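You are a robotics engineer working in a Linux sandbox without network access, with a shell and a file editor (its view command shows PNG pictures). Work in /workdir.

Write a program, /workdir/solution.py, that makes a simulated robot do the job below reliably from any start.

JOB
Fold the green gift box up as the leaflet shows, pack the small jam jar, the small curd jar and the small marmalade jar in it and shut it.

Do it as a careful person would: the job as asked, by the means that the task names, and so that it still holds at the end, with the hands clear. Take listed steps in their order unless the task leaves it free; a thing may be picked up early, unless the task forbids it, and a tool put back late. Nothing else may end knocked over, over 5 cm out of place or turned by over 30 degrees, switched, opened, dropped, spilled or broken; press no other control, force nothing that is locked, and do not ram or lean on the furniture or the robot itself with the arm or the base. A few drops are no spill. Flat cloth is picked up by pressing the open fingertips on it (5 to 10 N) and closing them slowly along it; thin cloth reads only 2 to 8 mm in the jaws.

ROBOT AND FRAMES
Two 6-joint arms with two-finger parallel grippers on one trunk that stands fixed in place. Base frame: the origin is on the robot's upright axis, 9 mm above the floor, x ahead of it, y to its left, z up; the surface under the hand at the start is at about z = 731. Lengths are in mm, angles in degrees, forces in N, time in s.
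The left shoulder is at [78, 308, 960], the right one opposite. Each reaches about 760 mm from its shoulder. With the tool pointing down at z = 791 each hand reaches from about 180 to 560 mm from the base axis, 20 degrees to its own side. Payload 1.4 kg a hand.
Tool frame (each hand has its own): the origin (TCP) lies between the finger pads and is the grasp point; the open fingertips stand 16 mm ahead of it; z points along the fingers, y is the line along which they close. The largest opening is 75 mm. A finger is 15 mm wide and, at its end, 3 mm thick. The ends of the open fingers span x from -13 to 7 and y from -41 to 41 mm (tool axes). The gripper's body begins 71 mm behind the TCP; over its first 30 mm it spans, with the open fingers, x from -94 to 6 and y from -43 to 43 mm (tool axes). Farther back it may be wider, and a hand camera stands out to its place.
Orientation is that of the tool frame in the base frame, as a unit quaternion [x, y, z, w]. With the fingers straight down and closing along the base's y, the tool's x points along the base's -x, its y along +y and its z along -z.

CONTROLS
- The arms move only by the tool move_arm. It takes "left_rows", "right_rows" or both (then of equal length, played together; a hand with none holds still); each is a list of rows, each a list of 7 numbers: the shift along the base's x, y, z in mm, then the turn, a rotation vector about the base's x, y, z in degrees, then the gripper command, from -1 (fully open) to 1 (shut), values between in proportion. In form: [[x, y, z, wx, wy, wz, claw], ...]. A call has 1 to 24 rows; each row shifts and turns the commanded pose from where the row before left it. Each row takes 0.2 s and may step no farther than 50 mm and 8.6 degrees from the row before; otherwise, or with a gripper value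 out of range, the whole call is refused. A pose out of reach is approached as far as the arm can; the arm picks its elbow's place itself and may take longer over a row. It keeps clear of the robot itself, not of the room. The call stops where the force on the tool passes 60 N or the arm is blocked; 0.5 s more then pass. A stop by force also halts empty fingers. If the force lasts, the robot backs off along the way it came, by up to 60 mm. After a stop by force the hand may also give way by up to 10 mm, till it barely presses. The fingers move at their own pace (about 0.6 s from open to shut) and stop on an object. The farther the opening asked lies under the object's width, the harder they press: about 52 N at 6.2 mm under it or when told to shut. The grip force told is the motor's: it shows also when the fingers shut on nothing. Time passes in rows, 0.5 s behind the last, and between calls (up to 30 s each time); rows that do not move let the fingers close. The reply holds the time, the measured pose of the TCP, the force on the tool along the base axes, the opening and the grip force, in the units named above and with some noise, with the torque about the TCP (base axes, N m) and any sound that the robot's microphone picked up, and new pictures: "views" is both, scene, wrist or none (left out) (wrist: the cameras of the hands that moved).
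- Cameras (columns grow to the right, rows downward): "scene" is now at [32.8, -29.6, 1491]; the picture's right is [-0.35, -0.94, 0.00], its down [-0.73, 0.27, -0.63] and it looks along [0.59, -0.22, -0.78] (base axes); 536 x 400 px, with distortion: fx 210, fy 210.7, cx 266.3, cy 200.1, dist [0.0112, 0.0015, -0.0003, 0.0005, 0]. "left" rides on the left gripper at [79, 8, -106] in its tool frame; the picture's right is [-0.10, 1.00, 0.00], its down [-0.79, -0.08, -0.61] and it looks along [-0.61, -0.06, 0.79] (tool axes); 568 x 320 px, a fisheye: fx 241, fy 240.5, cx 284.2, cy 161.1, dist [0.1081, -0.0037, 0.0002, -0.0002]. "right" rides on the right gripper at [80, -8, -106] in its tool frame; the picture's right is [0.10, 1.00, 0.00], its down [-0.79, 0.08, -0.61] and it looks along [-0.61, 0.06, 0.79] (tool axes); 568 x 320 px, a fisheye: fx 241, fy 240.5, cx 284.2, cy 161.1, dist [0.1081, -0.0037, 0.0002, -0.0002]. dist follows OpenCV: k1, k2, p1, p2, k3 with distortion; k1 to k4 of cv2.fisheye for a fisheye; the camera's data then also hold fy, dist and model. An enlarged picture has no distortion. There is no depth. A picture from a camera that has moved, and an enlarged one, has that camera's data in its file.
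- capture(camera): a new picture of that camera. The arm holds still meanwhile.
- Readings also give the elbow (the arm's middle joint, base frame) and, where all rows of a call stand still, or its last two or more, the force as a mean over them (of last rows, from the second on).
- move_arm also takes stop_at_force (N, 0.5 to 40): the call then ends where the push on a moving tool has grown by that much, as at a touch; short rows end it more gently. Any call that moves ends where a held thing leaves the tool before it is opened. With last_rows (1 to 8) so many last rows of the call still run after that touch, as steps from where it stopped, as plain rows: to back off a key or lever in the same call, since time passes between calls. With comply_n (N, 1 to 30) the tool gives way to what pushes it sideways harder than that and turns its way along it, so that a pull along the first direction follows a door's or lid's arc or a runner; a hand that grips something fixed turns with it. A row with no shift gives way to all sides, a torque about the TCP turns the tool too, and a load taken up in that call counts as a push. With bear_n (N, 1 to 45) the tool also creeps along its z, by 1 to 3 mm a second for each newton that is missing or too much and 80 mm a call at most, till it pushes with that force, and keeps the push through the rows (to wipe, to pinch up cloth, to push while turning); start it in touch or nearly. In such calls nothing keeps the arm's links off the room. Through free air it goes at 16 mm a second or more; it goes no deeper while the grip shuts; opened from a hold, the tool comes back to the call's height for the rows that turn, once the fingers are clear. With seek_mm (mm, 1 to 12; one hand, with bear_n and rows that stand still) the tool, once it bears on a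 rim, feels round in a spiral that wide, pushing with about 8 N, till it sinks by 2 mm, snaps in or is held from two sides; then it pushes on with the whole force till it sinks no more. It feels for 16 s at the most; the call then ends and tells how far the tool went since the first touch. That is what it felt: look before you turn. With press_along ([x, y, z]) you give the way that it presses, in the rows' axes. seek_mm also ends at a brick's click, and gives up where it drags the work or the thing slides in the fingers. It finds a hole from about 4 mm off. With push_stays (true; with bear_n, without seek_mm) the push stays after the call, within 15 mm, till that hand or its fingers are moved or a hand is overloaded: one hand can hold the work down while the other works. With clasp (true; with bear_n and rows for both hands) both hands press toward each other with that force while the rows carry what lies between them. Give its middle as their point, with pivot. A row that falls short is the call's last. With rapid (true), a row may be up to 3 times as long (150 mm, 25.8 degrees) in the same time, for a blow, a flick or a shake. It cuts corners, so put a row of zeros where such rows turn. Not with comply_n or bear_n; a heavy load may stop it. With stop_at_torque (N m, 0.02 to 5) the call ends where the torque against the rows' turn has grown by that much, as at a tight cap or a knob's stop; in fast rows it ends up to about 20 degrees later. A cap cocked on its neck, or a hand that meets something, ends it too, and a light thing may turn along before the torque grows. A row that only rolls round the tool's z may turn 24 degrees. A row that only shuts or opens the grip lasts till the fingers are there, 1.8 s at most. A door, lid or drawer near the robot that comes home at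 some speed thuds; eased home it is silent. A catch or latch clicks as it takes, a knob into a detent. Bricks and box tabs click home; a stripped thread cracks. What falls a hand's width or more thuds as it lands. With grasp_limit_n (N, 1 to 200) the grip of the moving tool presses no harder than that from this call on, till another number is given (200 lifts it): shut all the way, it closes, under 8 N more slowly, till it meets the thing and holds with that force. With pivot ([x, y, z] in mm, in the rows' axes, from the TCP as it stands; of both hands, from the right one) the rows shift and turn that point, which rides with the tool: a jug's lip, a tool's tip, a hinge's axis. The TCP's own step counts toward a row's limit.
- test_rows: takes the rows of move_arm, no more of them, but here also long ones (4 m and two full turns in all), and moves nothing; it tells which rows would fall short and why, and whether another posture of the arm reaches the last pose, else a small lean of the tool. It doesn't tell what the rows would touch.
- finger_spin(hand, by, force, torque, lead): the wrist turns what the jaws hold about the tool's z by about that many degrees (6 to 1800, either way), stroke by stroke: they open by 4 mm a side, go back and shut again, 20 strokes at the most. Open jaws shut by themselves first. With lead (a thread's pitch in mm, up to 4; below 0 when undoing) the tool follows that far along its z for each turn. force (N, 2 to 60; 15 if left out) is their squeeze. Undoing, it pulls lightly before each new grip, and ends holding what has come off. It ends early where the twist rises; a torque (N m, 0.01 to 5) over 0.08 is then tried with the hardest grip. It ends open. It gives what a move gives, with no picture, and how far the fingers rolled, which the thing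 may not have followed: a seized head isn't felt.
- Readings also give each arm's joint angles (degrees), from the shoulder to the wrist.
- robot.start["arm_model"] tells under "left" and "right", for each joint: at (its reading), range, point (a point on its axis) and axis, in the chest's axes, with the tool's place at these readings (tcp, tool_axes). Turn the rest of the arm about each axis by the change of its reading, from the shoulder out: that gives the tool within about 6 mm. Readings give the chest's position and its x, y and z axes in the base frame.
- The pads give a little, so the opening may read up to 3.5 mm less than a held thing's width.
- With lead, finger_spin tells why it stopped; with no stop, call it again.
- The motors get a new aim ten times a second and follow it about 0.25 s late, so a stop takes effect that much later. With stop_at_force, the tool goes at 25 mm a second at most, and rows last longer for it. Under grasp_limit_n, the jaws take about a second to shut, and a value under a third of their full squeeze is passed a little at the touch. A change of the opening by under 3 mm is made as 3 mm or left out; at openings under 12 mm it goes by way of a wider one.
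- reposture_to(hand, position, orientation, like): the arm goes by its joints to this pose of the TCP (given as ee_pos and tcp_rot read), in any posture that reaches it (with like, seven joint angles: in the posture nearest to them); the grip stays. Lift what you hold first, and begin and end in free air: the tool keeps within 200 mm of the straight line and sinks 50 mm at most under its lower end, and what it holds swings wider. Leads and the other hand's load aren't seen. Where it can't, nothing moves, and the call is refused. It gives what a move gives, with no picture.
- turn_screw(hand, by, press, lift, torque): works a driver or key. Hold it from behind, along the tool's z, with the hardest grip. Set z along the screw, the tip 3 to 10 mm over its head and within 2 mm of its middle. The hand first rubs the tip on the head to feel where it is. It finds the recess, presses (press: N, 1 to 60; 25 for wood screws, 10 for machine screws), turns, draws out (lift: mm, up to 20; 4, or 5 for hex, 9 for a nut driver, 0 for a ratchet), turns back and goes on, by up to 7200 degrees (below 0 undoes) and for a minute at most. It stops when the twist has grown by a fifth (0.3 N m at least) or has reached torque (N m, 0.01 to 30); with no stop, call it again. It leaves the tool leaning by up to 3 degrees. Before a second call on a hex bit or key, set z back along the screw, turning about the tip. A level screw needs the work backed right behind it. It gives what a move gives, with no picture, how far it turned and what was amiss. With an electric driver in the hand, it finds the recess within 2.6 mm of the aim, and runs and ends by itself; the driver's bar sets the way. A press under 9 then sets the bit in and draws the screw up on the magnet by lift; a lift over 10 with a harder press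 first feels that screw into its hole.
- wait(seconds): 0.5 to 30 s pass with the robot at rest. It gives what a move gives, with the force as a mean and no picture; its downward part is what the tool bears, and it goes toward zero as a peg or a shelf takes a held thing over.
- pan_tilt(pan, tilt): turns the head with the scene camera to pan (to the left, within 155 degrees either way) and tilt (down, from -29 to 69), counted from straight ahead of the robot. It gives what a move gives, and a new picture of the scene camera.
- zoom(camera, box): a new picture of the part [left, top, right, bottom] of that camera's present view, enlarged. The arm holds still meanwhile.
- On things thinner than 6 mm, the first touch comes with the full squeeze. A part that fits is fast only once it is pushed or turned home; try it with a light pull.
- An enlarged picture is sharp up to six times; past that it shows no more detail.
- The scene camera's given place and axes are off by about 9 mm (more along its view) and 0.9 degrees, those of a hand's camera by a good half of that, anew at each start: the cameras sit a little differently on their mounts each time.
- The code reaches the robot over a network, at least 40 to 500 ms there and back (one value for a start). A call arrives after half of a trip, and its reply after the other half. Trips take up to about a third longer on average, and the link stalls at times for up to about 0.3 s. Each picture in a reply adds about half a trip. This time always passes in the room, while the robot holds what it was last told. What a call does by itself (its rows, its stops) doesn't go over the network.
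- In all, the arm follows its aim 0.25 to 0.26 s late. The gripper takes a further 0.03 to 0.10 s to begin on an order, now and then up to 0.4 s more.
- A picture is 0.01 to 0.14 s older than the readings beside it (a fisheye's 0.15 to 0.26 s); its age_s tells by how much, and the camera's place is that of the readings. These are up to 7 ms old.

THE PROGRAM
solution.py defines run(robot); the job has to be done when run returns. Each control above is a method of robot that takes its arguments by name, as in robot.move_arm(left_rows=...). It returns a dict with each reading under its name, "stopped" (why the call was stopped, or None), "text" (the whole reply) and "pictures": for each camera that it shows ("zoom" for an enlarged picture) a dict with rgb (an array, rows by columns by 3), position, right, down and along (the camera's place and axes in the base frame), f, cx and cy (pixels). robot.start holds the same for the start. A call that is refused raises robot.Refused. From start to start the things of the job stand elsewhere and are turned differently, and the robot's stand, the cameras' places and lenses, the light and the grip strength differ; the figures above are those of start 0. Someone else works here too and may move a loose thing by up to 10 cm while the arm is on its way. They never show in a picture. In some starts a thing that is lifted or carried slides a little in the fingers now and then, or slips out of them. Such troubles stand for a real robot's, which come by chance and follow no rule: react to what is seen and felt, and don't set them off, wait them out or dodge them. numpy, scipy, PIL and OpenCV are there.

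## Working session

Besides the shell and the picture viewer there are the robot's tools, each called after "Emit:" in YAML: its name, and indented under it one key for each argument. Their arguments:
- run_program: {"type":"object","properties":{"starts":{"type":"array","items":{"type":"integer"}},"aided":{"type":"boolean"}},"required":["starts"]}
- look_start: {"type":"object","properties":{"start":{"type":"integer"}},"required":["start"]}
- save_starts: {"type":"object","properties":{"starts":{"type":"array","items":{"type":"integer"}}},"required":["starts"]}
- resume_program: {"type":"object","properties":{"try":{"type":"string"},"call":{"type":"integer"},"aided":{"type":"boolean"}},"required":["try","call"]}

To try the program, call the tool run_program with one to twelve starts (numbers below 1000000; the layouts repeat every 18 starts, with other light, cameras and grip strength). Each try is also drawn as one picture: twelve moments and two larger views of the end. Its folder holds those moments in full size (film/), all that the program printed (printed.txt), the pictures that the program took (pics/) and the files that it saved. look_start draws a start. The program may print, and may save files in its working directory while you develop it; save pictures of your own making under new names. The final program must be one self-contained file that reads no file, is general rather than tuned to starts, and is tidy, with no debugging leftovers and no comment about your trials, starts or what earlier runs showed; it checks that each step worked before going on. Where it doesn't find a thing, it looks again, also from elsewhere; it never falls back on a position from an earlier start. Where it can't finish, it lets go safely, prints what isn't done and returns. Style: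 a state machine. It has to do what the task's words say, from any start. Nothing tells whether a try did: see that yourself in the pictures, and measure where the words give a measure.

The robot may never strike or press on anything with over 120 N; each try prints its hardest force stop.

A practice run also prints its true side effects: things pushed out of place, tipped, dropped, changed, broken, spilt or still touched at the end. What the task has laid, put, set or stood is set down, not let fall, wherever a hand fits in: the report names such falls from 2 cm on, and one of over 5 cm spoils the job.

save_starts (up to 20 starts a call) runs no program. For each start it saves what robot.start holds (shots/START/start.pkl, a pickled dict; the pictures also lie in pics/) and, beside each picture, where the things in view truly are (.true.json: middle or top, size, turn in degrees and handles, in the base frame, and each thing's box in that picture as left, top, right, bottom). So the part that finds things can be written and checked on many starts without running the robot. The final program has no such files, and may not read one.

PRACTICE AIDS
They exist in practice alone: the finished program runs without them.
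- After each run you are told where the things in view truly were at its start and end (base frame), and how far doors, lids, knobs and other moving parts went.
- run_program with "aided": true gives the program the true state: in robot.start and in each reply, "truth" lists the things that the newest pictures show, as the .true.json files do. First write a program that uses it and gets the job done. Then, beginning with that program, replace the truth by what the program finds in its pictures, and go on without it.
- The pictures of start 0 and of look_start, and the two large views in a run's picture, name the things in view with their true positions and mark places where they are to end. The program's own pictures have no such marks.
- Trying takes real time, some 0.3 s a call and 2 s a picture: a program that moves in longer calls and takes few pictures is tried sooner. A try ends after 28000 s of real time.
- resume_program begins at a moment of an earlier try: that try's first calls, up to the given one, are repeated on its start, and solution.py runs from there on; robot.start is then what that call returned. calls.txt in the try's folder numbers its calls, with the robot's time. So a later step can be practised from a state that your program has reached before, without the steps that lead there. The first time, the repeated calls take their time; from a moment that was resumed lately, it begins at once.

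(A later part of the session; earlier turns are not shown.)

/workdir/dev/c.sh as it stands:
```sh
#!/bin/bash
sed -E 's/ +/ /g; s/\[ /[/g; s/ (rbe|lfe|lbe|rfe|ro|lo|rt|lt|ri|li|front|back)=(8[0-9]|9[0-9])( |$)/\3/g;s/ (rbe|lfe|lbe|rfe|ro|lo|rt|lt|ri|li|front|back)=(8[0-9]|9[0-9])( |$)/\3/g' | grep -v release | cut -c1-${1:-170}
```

Emit:
run_program:
  starts: [0,7,11,14,15]
  aided: true

```text
start 0: the program ran to its end; ended at 153 s after 107 calls; force stops 0; side effects: none; picture: runs/120_start0/film.png
truly, at the start (base frame, mm): green gift box middle [461.0, -156.0, 733.0], turned -66.0 degrees; small jam jar middle [639.0, 136.0, 751.0], turned -176.0 degrees; green gift box inside top [465.0, -155.0, 734.0], turned -66.0 degrees; small curd jar middle [380.0, 135.0, 751.0], turned -108.0 degrees; small marmalade jar middle [583.0, -428.0, 751.0], turned -117.0 degrees; green gift box front wall middle [385.0, -190.0, 733.0], turned to 0.0 degrees (shut 90.0, open 0.0); green gift box right front ear middle [432.0, -292.0, 733.0], turned to -0.0 degrees (shut 90.0, open 0.0); green gift box left front ear middle [341.0, -87.0, 733.0], turned to -0.0 degrees (shut 90.0, open 0.0); green gift box right outer wall middle [512.0, -271.0, 733.0], turned to -0.0 degrees (shut 90.0, open 0.0); green gift box right wall top middle [526.0, -303.0, 733.0], turned to -0.0 degrees (shut 90.0, open 0.0); green gift box left outer wall middle [410.0, -42.0, 733.0], turned to -0.0 degrees (shut 90.0, open 0.0); green gift box right inner wall middle [540.0, -334.0, 733.0], turned to -0.0 degrees (shut 90.0, open 0.0); green gift box left wall top middle [396.0, -10.0, 733.0], turned to -0.0 degrees (shut 90.0, open 0.0); green gift box back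 wall middle [537.0, -123.0, 733.0], turned to -0.0 degrees (shut 90.0, open 0.0); green gift box right back ear middle [581.0, -226.0, 733.0], turned to 0.0 degrees (shut 90.0, open 0.0); green gift box left inner wall middle [382.0, 21.0, 733.0], turned to -0.0 degrees (shut 90.0, open 0.0)
truly, at the end (base frame, mm): green gift box middle [398.0, 5.0, 733.0], turned -175.0 degrees; small jam jar middle [652.0, 278.0, 751.0], turned -162.0 degrees; green gift box inside top [399.0, 1.0, 734.0], turned -175.0 degrees; small curd jar middle [414.0, 417.0, 751.0], turned -61.0 degrees; small marmalade jar middle [583.0, -428.0, 751.0], turned -117.0 degrees; green gift box front wall middle [391.0, 87.0, 733.0], turned to -0.0 degrees (shut 90.0, open 0.0); green gift box right lid wing middle [308.0, -169.0, 733.0], turned to 0.0 degrees (shut 90.0, open 0.0); green gift box tuck flap middle [420.0, -237.0, 733.0], turned to 0.0 degrees (shut 90.0, open 0.0); green gift box lid middle [413.0, -159.0, 733.0], turned to 0.0 degrees (shut 90.0, open 0.0); green gift box left front ear middle [503.0, 96.0, 733.0], turned to 0.2 degrees (shut 90.0, open 0.0); green gift box right front ear middle [279.0, 76.0, 733.0], turned to 0.0 degrees (shut 90.0, open 0.0); green gift box right back ear middle [294.0, -87.0, 733.0], turned to 0.0 degrees (shut 90.0, open 0.0); green gift box back wall middle [406.0, -78.0, 733.0], turned to -0.1 degrees (shut 90.0, open 0.0); green gift box left outer wall middle [523.0, 16.0, 733.0], turned to -0.0 degrees (shut 90.0, open 0.0); green gift box right outer wall middle [274.0, -7.0, 732.0], turned to -0.3 degrees (shut 90.0, open 0.0); green gift box left wall top middle [558.0, 19.0, 733.0], turned to 0.1 degrees (shut 90.0, open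 0.0)
truly, parts that move: green gift box front wall turns from 90 (shut) to 0 (open) degrees: 0 at the start, 0 to 0 on the way, -0 at the end; green gift box right front ear turns from 90 (shut) to 0 (open) degrees: -0 at the start, -0 to -0 on the way, 0 at the end; green gift box left front ear turns from 90 (shut) to 0 (open) degrees: -0 at the start, -0 to 0.4 on the way, 0.2 at the end; green gift box right outer wall turns from 90 (shut) to 0 (open) degrees: -0 at the start, -0.4 to -0 on the way, -0.3 at the end; green gift box right wall top turns from 90 (shut) to 0 (open) degrees: -0 at the start, -0 to -0 on the way, 0 at the end; green gift box left outer wall turns from 90 (shut) to 0 (open) degrees: -0 at the start, -0 to -0 on the way, -0 at the end; green gift box right inner wall turns from 90 (shut) to 0 (open) degrees: -0 at the start, -0 to -0 on the way, 0 at the end; green gift box left wall top turns from 90 (shut) to 0 (open) degrees: -0 at the start, -0 to 0.1 on the way, 0.1 at the end

start 7: the program ran to its end; ended at 82 s after 67 calls; force stops 0; side effects: none; picture: runs/120_start7/film.png
truly, at the start (base frame, mm): green gift box middle [508.0, 75.0, 745.0], turned 138.0 degrees; small jam jar middle [387.0, 382.0, 764.0], turned -139.0 degrees; green gift box inside top [505.0, 72.0, 747.0], turned 138.0 degrees; small curd jar middle [610.0, 376.0, 764.0], turned -162.0 degrees; small marmalade jar middle [662.0, -124.0, 764.0], turned -164.0 degrees; green gift box tuck flap middle [347.0, -106.0, 745.0], turned to -0.0 degrees (shut 90.0, open 0.0); green gift box left lid wing middle [477.0, -117.0, 745.0], turned to 0.0 degrees (shut 90.0, open 0.0); green gift box lid middle [398.0, -48.0, 745.0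], turned to -0.0 degrees (shut 90.0, open 0.0); green gift box right inner wall middle [363.0, 204.0, 745.0], turned to -0.0 degrees (shut 90.0, open 0.0)
truly, at the end (base frame, mm): green gift box middle [423.0, 8.0, 745.0], turned -179.0 degrees; small jam jar middle [387.0, 382.0, 764.0], turned -139.0 degrees; green gift box inside top [423.0, 4.0, 747.0], turned -179.0 degrees; small curd jar middle [610.0, 376.0, 764.0], turned -162.0 degrees; small marmalade jar middle [655.0, -299.0, 764.0], turned -177.0 degrees; green gift box front wall middle [422.0, 91.0, 745.0], turned to -0.0 degrees (shut 90.0, open 0.0); green gift box left back ear middle [536.0, -72.0, 745.0], turned to 0.0 degrees (shut 90.0, open 0.0); green gift box left lid wing middle [529.0, -155.0, 745.0], turned to 0.0 degrees (shut 90.0, open 0.0); green gift box left outer wall middle [548.0, 10.0, 745.0], turned to -0.0 degrees (shut 90.0, open 0.0); green gift box right front ear middle [310.0, 89.0, 745.0], turned to 0.0 degrees (shut 90.0, open 0.0); green gift box left wall top middle [583.0, 10.0, 745.0], turned to 0.0 degrees (shut 90.0, open 0.0); green gift box left front ear middle [535.0, 91.0, 745.0], turned to 0.0 degrees (shut 90.0, open 0.0); green gift box back wall middle [424.0, -75.0, 745.0], turned to -0.0 degrees (shut 90.0, open 0.0); green gift box left inner wall middle [617.0, 10.0, 745.0], turned to 0.0 degrees (shut 90.0, open 0.0); green gift box lid middle [424.0, -156.0, 745.0], turned to 0.0 degrees (shut 90.0, open 0.0); green gift box right outer wall middle [298.0, 7.0, 745.0], turned to -0.3 degrees (shut 90.0, open 0.0)
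truly, parts that move: green gift box tuck flap turns from 90 (shut) to 0 (open) degrees: -0 at the start, -0 to -0 on the way, 0 at the end; green gift box left lid wing turns from 90 (shut) to 0 (open) degrees: 0 at the start, 0 to 0 on the way, 0 at the end; green gift box lid turns from 90 (shut) to 0 (open) degrees: -0 at the start, -0 to -0 on the way, 0 at the end; green gift box right inner wall turns from 90 (shut) to 0 (open) degrees: -0 at the start, -0 to -0 on the way, 0 at the end; green gift box right wall top turns from 90 (shut) to 0 (open) degrees: -0 at the start, -0 to 0.1 on the way, 0.1 at the end; green gift box right front ear turns from 90 (shut) to 0 (open) degrees: -0 at the start, -0 to -0 on the way, 0 at the end; green gift box right outer wall turns from 90 (shut) to 0 (open) degrees: -0 at the start, -0.3 to -0 on the way, -0.3 at the end; green gift box right back ear turns from 90 (shut) to 0 (open) degrees: 0 at the start, 0 to 0 on the way, 0 at the end

start 11: the program ran to its end; ended at 136 s after 100 calls; force stops 0; side effects: none; picture: runs/120_start11/film.png
truly, at the start (base frame, mm): green gift box middle [405.0, 220.0, 733.0], turned 92.0 degrees; small jam jar middle [177.0, 507.0, 751.0], turned -39.0 degrees; green gift box inside top [401.0, 220.0, 734.0], turned 92.0 degrees; small curd jar middle [273.0, 519.0, 751.0], turned 24.0 degrees; small marmalade jar middle [306.0, 60.0, 751.0], turned -60.0 degrees; green gift box left lid wing middle [244.0, 110.0, 733.0], turned to 0.0 degrees (shut 90.0, open 0.0); green gift box left back ear middle [327.0, 105.0, 733.0], turned to 0.0 degrees (shut 90.0, open 0.0); green gift box left inner wall middle [411.0, 26.0, 733.0], turned to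 -0.0 degrees (shut 90.0, open 0.0); green gift box left wall top middle [410.0, 60.0, 733.0], turned to -0.0 degrees (shut 90.0, open 0.0); green gift box left outer wall middle [409.0, 95.0, 733.0], turned to -0.0 degrees (shut 90.0, open 0.0); green gift box right lid wing middle [238.0, 320.0, 733.0], turned to 0.0 degrees (shut 90.0, open 0.0); green gift box right back ear middle [321.0, 330.0, 733.0], turned to 0.0 degrees (shut 90.0, open 0.0); green gift box lid middle [241.0, 215.0, 733.0], turned to -0.0 degrees (shut 90.0, open 0.0); green gift box back wall middle [322.0, 218.0, 733.0], turned to -0.0 degrees (shut 90.0, open 0.0); green gift box tuck flap middle [163.0, 213.0, 733.0], turned to -0.0 degrees (shut 90.0, open 0.0); green gift box right outer wall middle [402.0, 345.0, 733.0], turned to -0.0 degrees (shut 90.0, open 0.0)
truly, at the end (base frame, mm): green gift box middle [401.0, 1.0, 733.0], turned -175.0 degrees; small jam jar middle [177.0, 507.0, 751.0], turned -39.0 degrees; green gift box inside top [401.0, -3.0, 734.0], turned -175.0 degrees; small curd jar middle [273.0, 519.0, 751.0], turned 24.0 degrees; small marmalade jar middle [388.0, 512.0, 751.0], turned 19.0 degrees; green gift box front wall middle [394.0, 83.0, 733.0], turned to -0.0 degrees (shut 90.0, open 0.0); green gift box right lid wing middle [310.0, -172.0, 733.0], turned to 0.0 degrees (shut 90.0, open 0.0); green gift box tuck flap middle [421.0, -241.0, 733.0], turned to 0.0 degrees (shut 90.0, open 0.0); green gift box lid middle [415.0, -163.0, 733.0], turned to -0.0 degrees (shut 90.0, open 0.0); green gift box right front ear middle [282.0, 72.0, 733.0], turned to 0.1 degrees (shut 90.0, open 0.0); green gift box left front ear middle [506.0, 92.0, 733.0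], turned to 0.0 degrees (shut 90.0, open 0.0); green gift box right back ear middle [296.0, -90.0, 733.0], turned to 0.3 degrees (shut 90.0, open 0.0); green gift box back wall middle [408.0, -82.0, 733.0], turned to 0.0 degrees (shut 90.0, open 0.0); green gift box right outer wall middle [276.0, -10.0, 733.0], turned to 0.0 degrees (shut 90.0, open 0.0); green gift box left outer wall middle [525.0, 11.0, 733.0], turned to -0.0 degrees (shut 90.0, open 0.0); green gift box right wall top middle [242.0, -13.0, 733.0], turned to 0.1 degrees (shut 90.0, open 0.0)
truly, parts that move: green gift box left lid wing turns from 90 (shut) to 0 (open) degrees: 0 at the start, 0 to 0.2 on the way, 0 at the end; green gift box left back ear turns from 90 (shut) to 0 (open) degrees: 0 at the start, 0 to 0 on the way, 0 at the end; green gift box left inner wall turns from 90 (shut) to 0 (open) degrees: -0 at the start, -0 to -0 on the way, 0 at the end; green gift box left wall top turns from 90 (shut) to 0 (open) degrees: -0 at the start, -0 to -0 on the way, 0 at the end; green gift box left outer wall turns from 90 (shut) to 0 (open) degrees: -0 at the start, -0 to -0 on the way, -0 at the end; green gift box right lid wing turns from 90 (shut) to 0 (open) degrees: 0 at the start, 0 to 0 on the way, 0 at the end; green gift box right back ear turns from 90 (shut) to 0 (open) degrees: 0 at the start, 0 to 0.3 on the way, 0.3 at the end; green gift box lid turns from 90 (shut) to 0 (open) degrees: -0 at the start, -0 to -0 on the way, -0 at the end

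start 14: the program ran to its end; ended at 116 s after 101 calls; force stops 0; side effects: none; picture: runs/120_start14/film.png
truly, at the start (base frame, mm): green gift box middle [444.0, 165.0, 741.0], turned -86.0 degrees; small jam jar middle [482.0, 490.0, 760.0], turned 6.0 degrees; green gift box inside top [448.0, 165.0, 743.0], turned -86.0 degrees; small curd jar middle [364.0, 499.0, 760.0], turned 153.0 degrees; small marmalade jar middle [537.0, -152.0, 760.0], turned 155.0 degrees; green gift box left front ear middle [355.0, 272.0, 741.0], turned to -0.0 degrees (shut 90.0, open 0.0); green gift box left inner wall middle [431.0, 358.0, 741.0], turned to -0.0 degrees (shut 90.0, open 0.0); green gift box left wall top middle [433.0, 324.0, 741.0], turned to -0.0 degrees (shut 90.0, open 0.0); green gift box left outer wall middle [435.0, 289.0, 741.0], turned to -0.0 degrees (shut 90.0, open 0.0); green gift box right front ear middle [370.0, 47.0, 741.0], turned to -0.0 degrees (shut 90.0, open 0.0); green gift box front wall middle [361.0, 159.0, 741.0], turned to 0.0 degrees (shut 90.0, open 0.0); green gift box left back ear middle [518.0, 282.0, 741.0], turned to 0.0 degrees (shut 90.0, open 0.0); green gift box right outer wall middle [452.0, 40.0, 741.0], turned to -0.0 degrees (shut 90.0, open 0.0); green gift box right wall top middle [454.0, 5.0, 741.0], turned to -0.0 degrees (shut 90.0, open 0.0); green gift box right inner wall middle [456.0, -29.0, 741.0], turned to -0.0 degrees (shut 90.0, open 0.0); green gift box back wall middle [527.0, 170.0, 741.0], turned to -0.0 degrees (shut 90.0, open 0.0)
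truly, at the end (base frame, mm): green gift box middle [410.0, 15.0, 741.0], turned -175.0 degrees; small jam jar middle [482.0, 490.0, 760.0], turned 6.0 degrees; green gift box inside top [410.0, 11.0, 743.0], turned -175.0 degrees; small curd jar middle [364.0, 499.0, 760.0], turned 153.0 degrees; small marmalade jar middle [649.0, -266.0, 760.0], turned 141.0 degrees; green gift box front wall middle [402.0, 97.0, 741.0], turned to -0.0 degrees (shut 90.0, open 0.0); green gift box left lid wing middle [530.0, -138.0, 741.0], turned to 0.0 degrees (shut 90.0, open 0.0); green gift box tuck flap middle [433.0, -226.0, 741.0], turned to 0.0 degrees (shut 90.0, open 0.0); green gift box lid middle [425.0, -149.0, 741.0], turned to -0.0 degrees (shut 90.0, open 0.0); green gift box left front ear middle [514.0, 107.0, 741.0], turned to 0.1 degrees (shut 90.0, open 0.0); green gift box right front ear middle [290.0, 86.0, 741.0], turned to 0.0 degrees (shut 90.0, open 0.0); green gift box left back ear middle [529.0, -55.0, 741.0], turned to 0.0 degrees (shut 90.0, open 0.0); green gift box back wall middle [418.0, -68.0, 741.0], turned to -0.0 degrees (shut 90.0, open 0.0); green gift box left outer wall middle [534.0, 27.0, 741.0], turned to -0.0 degrees (shut 90.0, open 0.0); green gift box right outer wall middle [285.0, 3.0, 741.0], turned to -0.2 degrees (shut 90.0, open 0.0); green gift box left wall top middle [569.0, 30.0, 741.0], turned to 0.0 degrees (shut 90.0, open 0.0)
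truly, parts that move: green gift box left front ear turns from 90 (shut) to 0 (open) degrees: -0 at the start, -0 to 0.3 on the way, 0.1 at the end; green gift box left inner wall turns from 90 (shut) to 0 (open) degrees: -0 at the start, -0 to -0 on the way, -0 at the end; green gift box left wall top turns from 90 (shut) to 0 (open) degrees: -0 at the start, -0.1 to -0 on the way, 0 at the end; green gift box left outer wall turns from 90 (shut) to 0 (open) degrees: -0 at the start, -0 to 0.4 on the way, -0 at the end; green gift box right front ear turns from 90 (shut) to 0 (open) degrees: -0 at the start, -0 to -0 on the way, 0 at the end; green gift box front wall turns from 90 (shut) to 0 (open) degrees: 0 at the start, 0 to 0 on the way, -0 at the end; green gift box left back ear turns from 90 (shut) to 0 (open) degrees: 0 at the start, 0 to 0 on the way, 0 at the end; green gift box right outer wall turns from 90 (shut) to 0 (open) degrees: -0 at the start, -0.2 to -0 on the way, -0.2 at the end

start 15: the program ran to its end; ended at 99 s after 77 calls; force stops 0; side effects: none; picture: runs/120_start15/film.png
truly, at the start (base frame, mm): green gift box middle [447.0, 20.0, 744.0], turned -137.0 degrees; small jam jar middle [277.0, 358.0, 763.0], turned 53.0 degrees; green gift box inside top [450.0, 17.0, 746.0], turned -137.0 degrees; small curd jar middle [466.0, 349.0, 763.0], turned 54.0 degrees; small marmalade jar middle [543.0, -266.0, 763.0], turned -79.0 degrees; green gift box front wall middle [391.0, 81.0, 744.0], turned to 0.0 degrees (shut 90.0, open 0.0); green gift box left front ear middle [474.0, 156.0, 744.0], turned to -0.0 degrees (shut 90.0, open 0.0); green gift box right front ear middle [309.0, 4.0, 744.0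], turned to -0.0 degrees (shut 90.0, open 0.0); green gift box left outer wall middle [539.0, 105.0, 744.0], turned to -0.0 degrees (shut 90.0, open 0.0); green gift box left wall top middle [565.0, 129.0, 744.0], turned to -0.0 degrees (shut 90.0, open 0.0); green gift box left inner wall middle [589.0, 152.0, 744.0], turned to -0.0 degrees (shut 90.0, open 0.0); green gift box right outer wall middle [356.0, -65.0, 744.0], turned to -0.0 degrees (shut 90.0, open 0.0); green gift box right wall top middle [330.0, -88.0, 744.0], turned to -0.0 degrees (shut 90.0, open 0.0); green gift box back wall middle [504.0, -41.0, 744.0], turned to -0.0 degrees (shut 90.0, open 0.0); green gift box left back ear middle [585.0, 37.0, 744.0], turned to 0.0 degrees (shut 90.0, open 0.0); green gift box right inner wall middle [305.0, -111.0, 744.0], turned to -0.0 degrees (shut 90.0, open 0.0)
truly, at the end (base frame, mm): green gift box middle [394.0, 3.0, 744.0], turned -175.0 degrees; small jam jar middle [277.0, 358.0, 763.0], turned 53.0 degrees; green gift box inside top [394.0, -1.0, 746.0], turned -175.0 degrees; small curd jar middle [466.0, 420.0, 763.0], turned 64.0 degrees; small marmalade jar middle [605.0, -294.0, 763.0], turned -82.0 degrees; green gift box front wall middle [387.0, 85.0, 744.0], turned to -0.0 degrees (shut 90.0, open 0.0); green gift box left lid wing middle [512.0, -152.0, 744.0], turned to 0.0 degrees (shut 90.0, open 0.0); green gift box tuck flap middle [414.0, -239.0, 744.0], turned to 0.0 degrees (shut 90.0, open 0.0); green gift box lid middle [408.0, -161.0, 744.0], turned to 0.0 degrees (shut 90.0, open 0.0); green gift box right front ear middle [275.0, 75.0, 744.0], turned to 0.0 degrees (shut 90.0, open 0.0); green gift box left front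 ear middle [499.0, 93.0, 744.0], turned to 0.0 degrees (shut 90.0, open 0.0); green gift box left back ear middle [513.0, -69.0, 744.0], turned to 0.0 degrees (shut 90.0, open 0.0); green gift box back wall middle [401.0, -80.0, 744.0], turned to 0.0 degrees (shut 90.0, open 0.0); green gift box right outer wall middle [269.0, -8.0, 744.0], turned to 0.0 degrees (shut 90.0, open 0.0); green gift box left outer wall middle [519.0, 13.0, 744.0], turned to -0.0 degrees (shut 90.0, open 0.0); green gift box right wall top middle [235.0, -11.0, 744.0], turned to 0.0 degrees (shut 90.0, open 0.0)
truly, parts that move: green gift box front wall turns from 90 (shut) to 0 (open) degrees: 0 at the start, 0 to 0 on the way, -0 at the end; green gift box left front ear turns from 90 (shut) to 0 (open) degrees: -0 at the start, -0 to -0 on the way, 0 at the end; green gift box right front ear turns from 90 (shut) to 0 (open) degrees: -0 at the start, -0 to -0 on the way, 0 at the end; green gift box left outer wall turns from 90 (shut) to 0 (open) degrees: -0 at the start, -0 to -0 on the way, -0 at the end; green gift box left wall top turns from 90 (shut) to 0 (open) degrees: -0 at the start, -0 to -0 on the way, -0 at the end; green gift box left inner wall turns from 90 (shut) to 0 (open) degrees: -0 at the start, -0 to -0 on the way, -0 at the end; green gift box right outer wall turns from 90 (shut) to 0 (open) degrees: -0 at the start, -0 to -0 on the way, 0 at the end; green gift box right wall top turns from 90 (shut) to 0 (open) degrees: -0 at the start, -0 to -0 on the way, 0 at the end
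```

```bash
cd /workdir && for d in runs/120*; do echo == $d; grep -E '^(!!|END|STATE.*PLACE|  plan)|LOST|look (slide_blank r|survey)' $d/log.txt | dev/c.sh 80; done
```

```text
== runs/120_start0
 7 look survey l #1 428/451 err[-5.8 -3.5] -0.4
 8 look survey r #2 414/419 err[-2.7 -2.7] -0.2
 plan [395. 0.] -175 [420. 0.] -90 table 295 -6 [-705. 540.] [443. -314. 92.]
STATE 37 PLACE box 461 -156 -66 jam[652, 278, 751] cur[414, 417, 751] mar[583, -
 40 look slide_blank r #4 251/272 err[-1.6 -2.7] -0.2
 76 look slide_blank r #6 348/369 err[-2.1 0.2] -0.0
 79 look slide_blank r #8 267/274 err[-3.1 -1.6] -0.0
 94 look slide_blank r #10 357/364 err[-3.6 -2.3] 0.5
 97 look slide_blank r #12 336/349 err[-3.2 -2.4] 0.4
 107 look slide_blank r #14 353/364 err[-2.5 -2.7] 0.1
END 107 State.EDGES box 398 5 -175 cpu 11
== runs/120_start11
 7 look survey l #1 485/488 err[1.4 8.6] -0.4
 8 look survey r #2 456/482 err[-0.4 6.2] -0.5
 plan [395. 0.] -175 [420. -15.] -90 table 195 12 [-515. 720.] [455. -30. 377.]
STATE 31 PLACE box 406 222 92 jam[177, 507, 751] cur[273, 519, 751] mar[388, 512
 34 look slide_blank r #4 163/196 err[-3. 4.6] -0.3
 48 look slide_blank r #6 158/182 err[-2.4 4.2] -0.4
 51 look slide_blank r #8 262/268 err[-4.4 4.4] -0.3
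 82 look slide_blank r #10 222/241 err[-3. 3.3] -0.2
 85 look slide_blank r #12 364/377 err[-3.3 3.6] -0.1
 100 look slide_blank r #14 405/414 err[-3.6 2.4] -0.3
END 100 State.EDGES box 401 1 -175 cpu 11
== runs/120_start14
 7 look survey l #1 492/527 err[-1.9 5.2] -0.1
 8 look survey r #2 508/526 err[-1.6 4.5] -0.1
 plan [415. 15.] -175 [420. 0.] -90 table 320 12 [-520. 725.] [474. -55. 346.]
STATE 25 PLACE box 444 165 -86 jam[482, 490, 760] cur[364, 499, 760] mar[649, -2
 28 look slide_blank r #4 196/199 err[-1.8 4.6] 0.0
 57 look slide_blank r #6 344/368 err[-7.9 3. ] 0.5
 60 look slide_blank r #8 258/267 err[-7.6 -2.3] 0.1
 79 look slide_blank r #10 321/338 err[-6.6 -3.1] -0.8
 82 look slide_blank r #12 173/177 err[-5.5 -2.2] -0.8
 101 look slide_blank r #14 207/216 err[-4.3 -2.8] -0.2
END 101 State.EDGES box 410 15 -175 cpu 11
== runs/120_start15
 7 look survey l #1 459/465 err[3.4 -4.6] -0.3
 8 look survey r #2 442/476 err[5.2 -2.3] -0.1
 plan [395. 0.] -175 [420. 0.] -90 table 235 5 [-560. 765.] [434. -203. 203.]
STATE 37 PLACE box 447 20 -137 jam[277, 358, 763] cur[466, 420, 763] mar[605, -2
 40 look slide_blank r #4 340/359 err[4.6 -3.1] -0.2
 62 look slide_blank r #6 338/360 err[1.5 -4.2] -0.1
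 65 look slide_blank r #8 170/181 err[3.3 -3.8] -0.2
 77 look slide_blank r #10 205/214 err[4.2 -4.3] -0.8
END 77 State.EDGES box 394 3 -175 cpu 8
== runs/120_start7
 7 look survey l #1 520/533 err[8.9 2.3] 0.9
 8 look survey r #2 454/459 err[7.5 0.9] 0.7
 plan [455. 15.] -172 [460. 0.] -90 table 355 15 [-655. 595.] [469. -298. 110.]
STATE 26 PLACE box 507 76 138 jam[387, 382, 764] cur[610, 376, 764] mar[655, -29
 29 look slide_blank r #4 237/242 err[6.1 0. ] 0.7
 46 look slide_blank r #6 228/233 err[5.6 -1.6] -0.1
 49 look slide_blank r #8 178/196 err[4.6 -0.8] 0.2
 67 look slide_blank r #10 201/218 err[4.5 -0.4] 0.3
END 67 State.EDGES box 423 8 -179 cpu 8
```

```bash
cd /workdir && cat dev/mk.sh && wc -l src/*.py && ls runs | tail -20 && cat dev/h.py
```

```text
#!/bin/bash
# mk.sh "args of develop"  |  mk.sh final
cd /workdir
if [ "$1" = final ]; then cat src/[a-k]_*.py > solution.py; else cat src/[a-k]_*.py dev/h.py $2 > solution.py; echo "def run(robot): develop(robot,$1)" >> solution.py; [ -n "$3" ] && cat $3 >> solution.py; fi; python3 -m py_compile solution.py
   190 src/a_geom.py
   104 src/b_cam.py
   132 src/c_arm.py
   146 src/d_see.py
   195 src/d_table.py
   311 src/e_rig.py
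    90 src/f_hands.py
   212 src/g_plan.py
   382 src/h_walls.py
   196 src/i_jars.py
   210 src/j_lid.py
   147 src/k_main.py
  2315 total
110_start16
110_start17
110_start3
110_start4
110_start6
110_start7
111_start12
112_start12
113_start13
114_start13
115_start13
116_start12
117_start13
118_start12
119_start13
120_start0
120_start11
120_start14
120_start15
120_start7


import pickle, copy, os, sys, builtins, traceback, time
np.set_printoptions(precision=1,suppress=True,linewidth=200)
LOG=open('log.txt','w')
def log(*a): builtins.print(*a,file=LOG,flush=True)
def print(*a):
    log('!!',*a);builtins.print(*a)
    if sys.exc_info()[0] not in (None,Trouble): log('!! EXC',traceback.format_exc()[-900:])
def tname(n): return n.replace('green gift box','').strip().replace('wall top','top').replace(' wall','').replace('lid wing','wing').replace('tuck ','')
SHORT=lambda n:''.join(w[0] for w in n.split()) if ' ' in n else n
TRACE={}
class Dev(Rig):
    def __init__(s,robot):
        s.n=0;s.T={};s.fresh={};Rig.__init__(s,robot);s.take(robot.start)
    def take(s,r):
        if r.get('truth'): s.fresh={tname(t['name']):t for t in r['truth']};s.T.update(s.fresh)
    def call(s,control,**a):
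        s.n+=1;r=Rig.call(s,control,**a);s.take(r)
        odd=[l for l in r['text'].split('\n') if not l.startswith(('time_s','left_','right_','chest','head','left joints','right joints')) and control=='move_arm' and 'so far' not in l]
        odd+=[l for l in r['text'].split('\n') if any(w in l for w in ('click','sound','heard','thud')) and l not in odd]
        if odd or r.get('stopped'): log('  !',s.n,' | '.join(odd)[:160] or r.get('stopped'))
        return r
    def tr(s,cam='left'):
        s.call('capture',camera=cam);log('      >',s.n,s.state())
    def force(s,h):
        q=joints_for(h,s.reading(h));return np.linalg.lstsq(tip_levers(h,q)[0]@s.box[:3,:3]/STIFFNESS[:,None],joints_for(h,s.aim[h])-q,rcond=None)[0]
    def who(s):
        f=sys._getframe(2)
        while f.f_code.co_name in('go','move','travel','settle','work'): f=f.f_back
        return f.f_code.co_name
    def move(s,paths,**a):
        try: Rig.move(s,paths,**a)
        finally: log(f'   {s.n} m {s.who()}',*[f"{h[0].upper()}{s.pose(h)[:3,3].round().astype(int)} lag{s.lag(h).round().astype(int)} F{s.force(h).round().astype(int)} w{s.width(h):.1f}" for h in paths if s.goal[h]])
        if s.who() in TRACE: s.tr(TRACE[s.who()])
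    def state(s):
        b=s.T.get('')
        return '' if not b else f"box {b['centre'][0]:.0f} {b['centre'][1]:.0f} {b['yaw']:.0f}"+(f" t{b['tilt']} " if b.get('tilt') else ' ')+' '.join(f"{SHORT(k)}={t['now']:.0f}" for k,t in s.fresh.items() if abs(t.get('now',0))>1.5)
    def look(s,camera,*free,**a):
        k=len(LOOKS);who=s.who()
        try: f=Rig.look(s,camera,*free,**a)
        except Trouble: log(f'  {s.n} LOST {who} #{k}',[L['out'][2:4] for L in LOOKS[k:]],s.state());raise
        b=s.T.get('');e=f"err{s.box[:2,3]-b['centre'][:2]} {wrap(heading(s.box)-b['yaw']):.1f}" if b else f'{s.box[:2,3].round()} {heading(s.box):.0f}'
        log(f'  {s.n} look {who} {camera[0]} #{k} {f.fitting}/{f.sought} {e}',*[f"{SHORT(k)}={s.folds[k]:.0f}"+(f"/{s.fresh[k]['now']:.0f}" if k in s.fresh else '') for k in s.folds if k in free or k in s.fresh and abs(s.fresh[k].get('now',0)-s.folds[k])>7])
        return f
LOOKS=[];_fit_box=fit_box
def fit_box(picture,camera,folds,free,prior):
    out=_fit_box(picture,camera,folds,free,prior)
    if not hasattr(picture,'small'): picture.small={**picture.__dict__,'rgb':np.clip(picture.rgb,0,255).astype(np.uint8)}
    LOOKS.append(dict(pic=picture.small,camera=camera,folds=dict(folds),free=list(free),prior=prior,out=tuple(out)));return out
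def pack(job):
    d={k:v for k,v in job.rig.__dict__.items() if k not in('robot','reply')}
    d['estimate']=dict(d['estimate'].__dict__);d['overview']={**d['overview'].__dict__,'rgb':None};d['goal']={h:g and tuple(g) for h,g in d['goal'].items()}
    return copy.deepcopy((d,job.table and job.table.__dict__,job.plan and tuple(job.plan),job.filled))
def obj(C,d): o=C.__new__(C);o.__dict__.update(d);return o
def unpack(robot,S):
    d,t,p,f=S;r=obj(Dev,d);r.estimate=obj(Estimate,d['estimate']);r.overview=obj(Picture,d['overview']);r.goal={h:g and Goal(*g) for h,g in d['goal'].items()}
    r.robot=robot;r.reply=robot.start;job=Job(r);job.table=obj(Table,t);job.plan=Plan(*p);job.filled=set(f);return job
def develop(robot,resume=None,until=None,most=99,at=None):
    if resume:
        name,S=pickle.load(open(f'/workdir/runs/{resume[0]}/states.pkl','rb'))[resume[1]];job,state=unpack(robot,S),State[at or name];job.done|=set(list(State)[:list(State).index(state)])
    else: job,state=Job(Dev(robot)),State.SURVEY
    states={};r=job.rig;t0=time.process_time();job.states=states
    try:
        while state and sum(job.failures.values())<most:
            states[r.n]=state.name,pack(job);log('STATE',r.n,state.name,r.state(),*[f"{k[6:9]}{[round(x) for x in t['centre']]}{t['tilt'] or ''}" for k,t in r.T.items() if 'jar' in k and state.name in('CLEAR','PLACE','PACK','WINGS')])
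            if state.name=='CLEAR': log('  plan',*[f'{p[:2,3]} {heading(p):.0f}' for p in job.plan],'table',round(np.linalg.norm(job.table.frame[:3,3])),round(heading(job.table.frame)),np.round(job.table.ends),np.round(job.table.leaflet or 0))
            if state.name==until: break
            state=job.step(state)
    except Exception: print(traceback.format_exc()[-600:])
    finally:
        pickle.dump(states,open('states.pkl','wb'));pickle.dump(LOOKS,open('looks.pkl','wb'));log('END',r.n,state,r.state(),f'cpu {time.process_time()-t0:.0f}')
    return job
```

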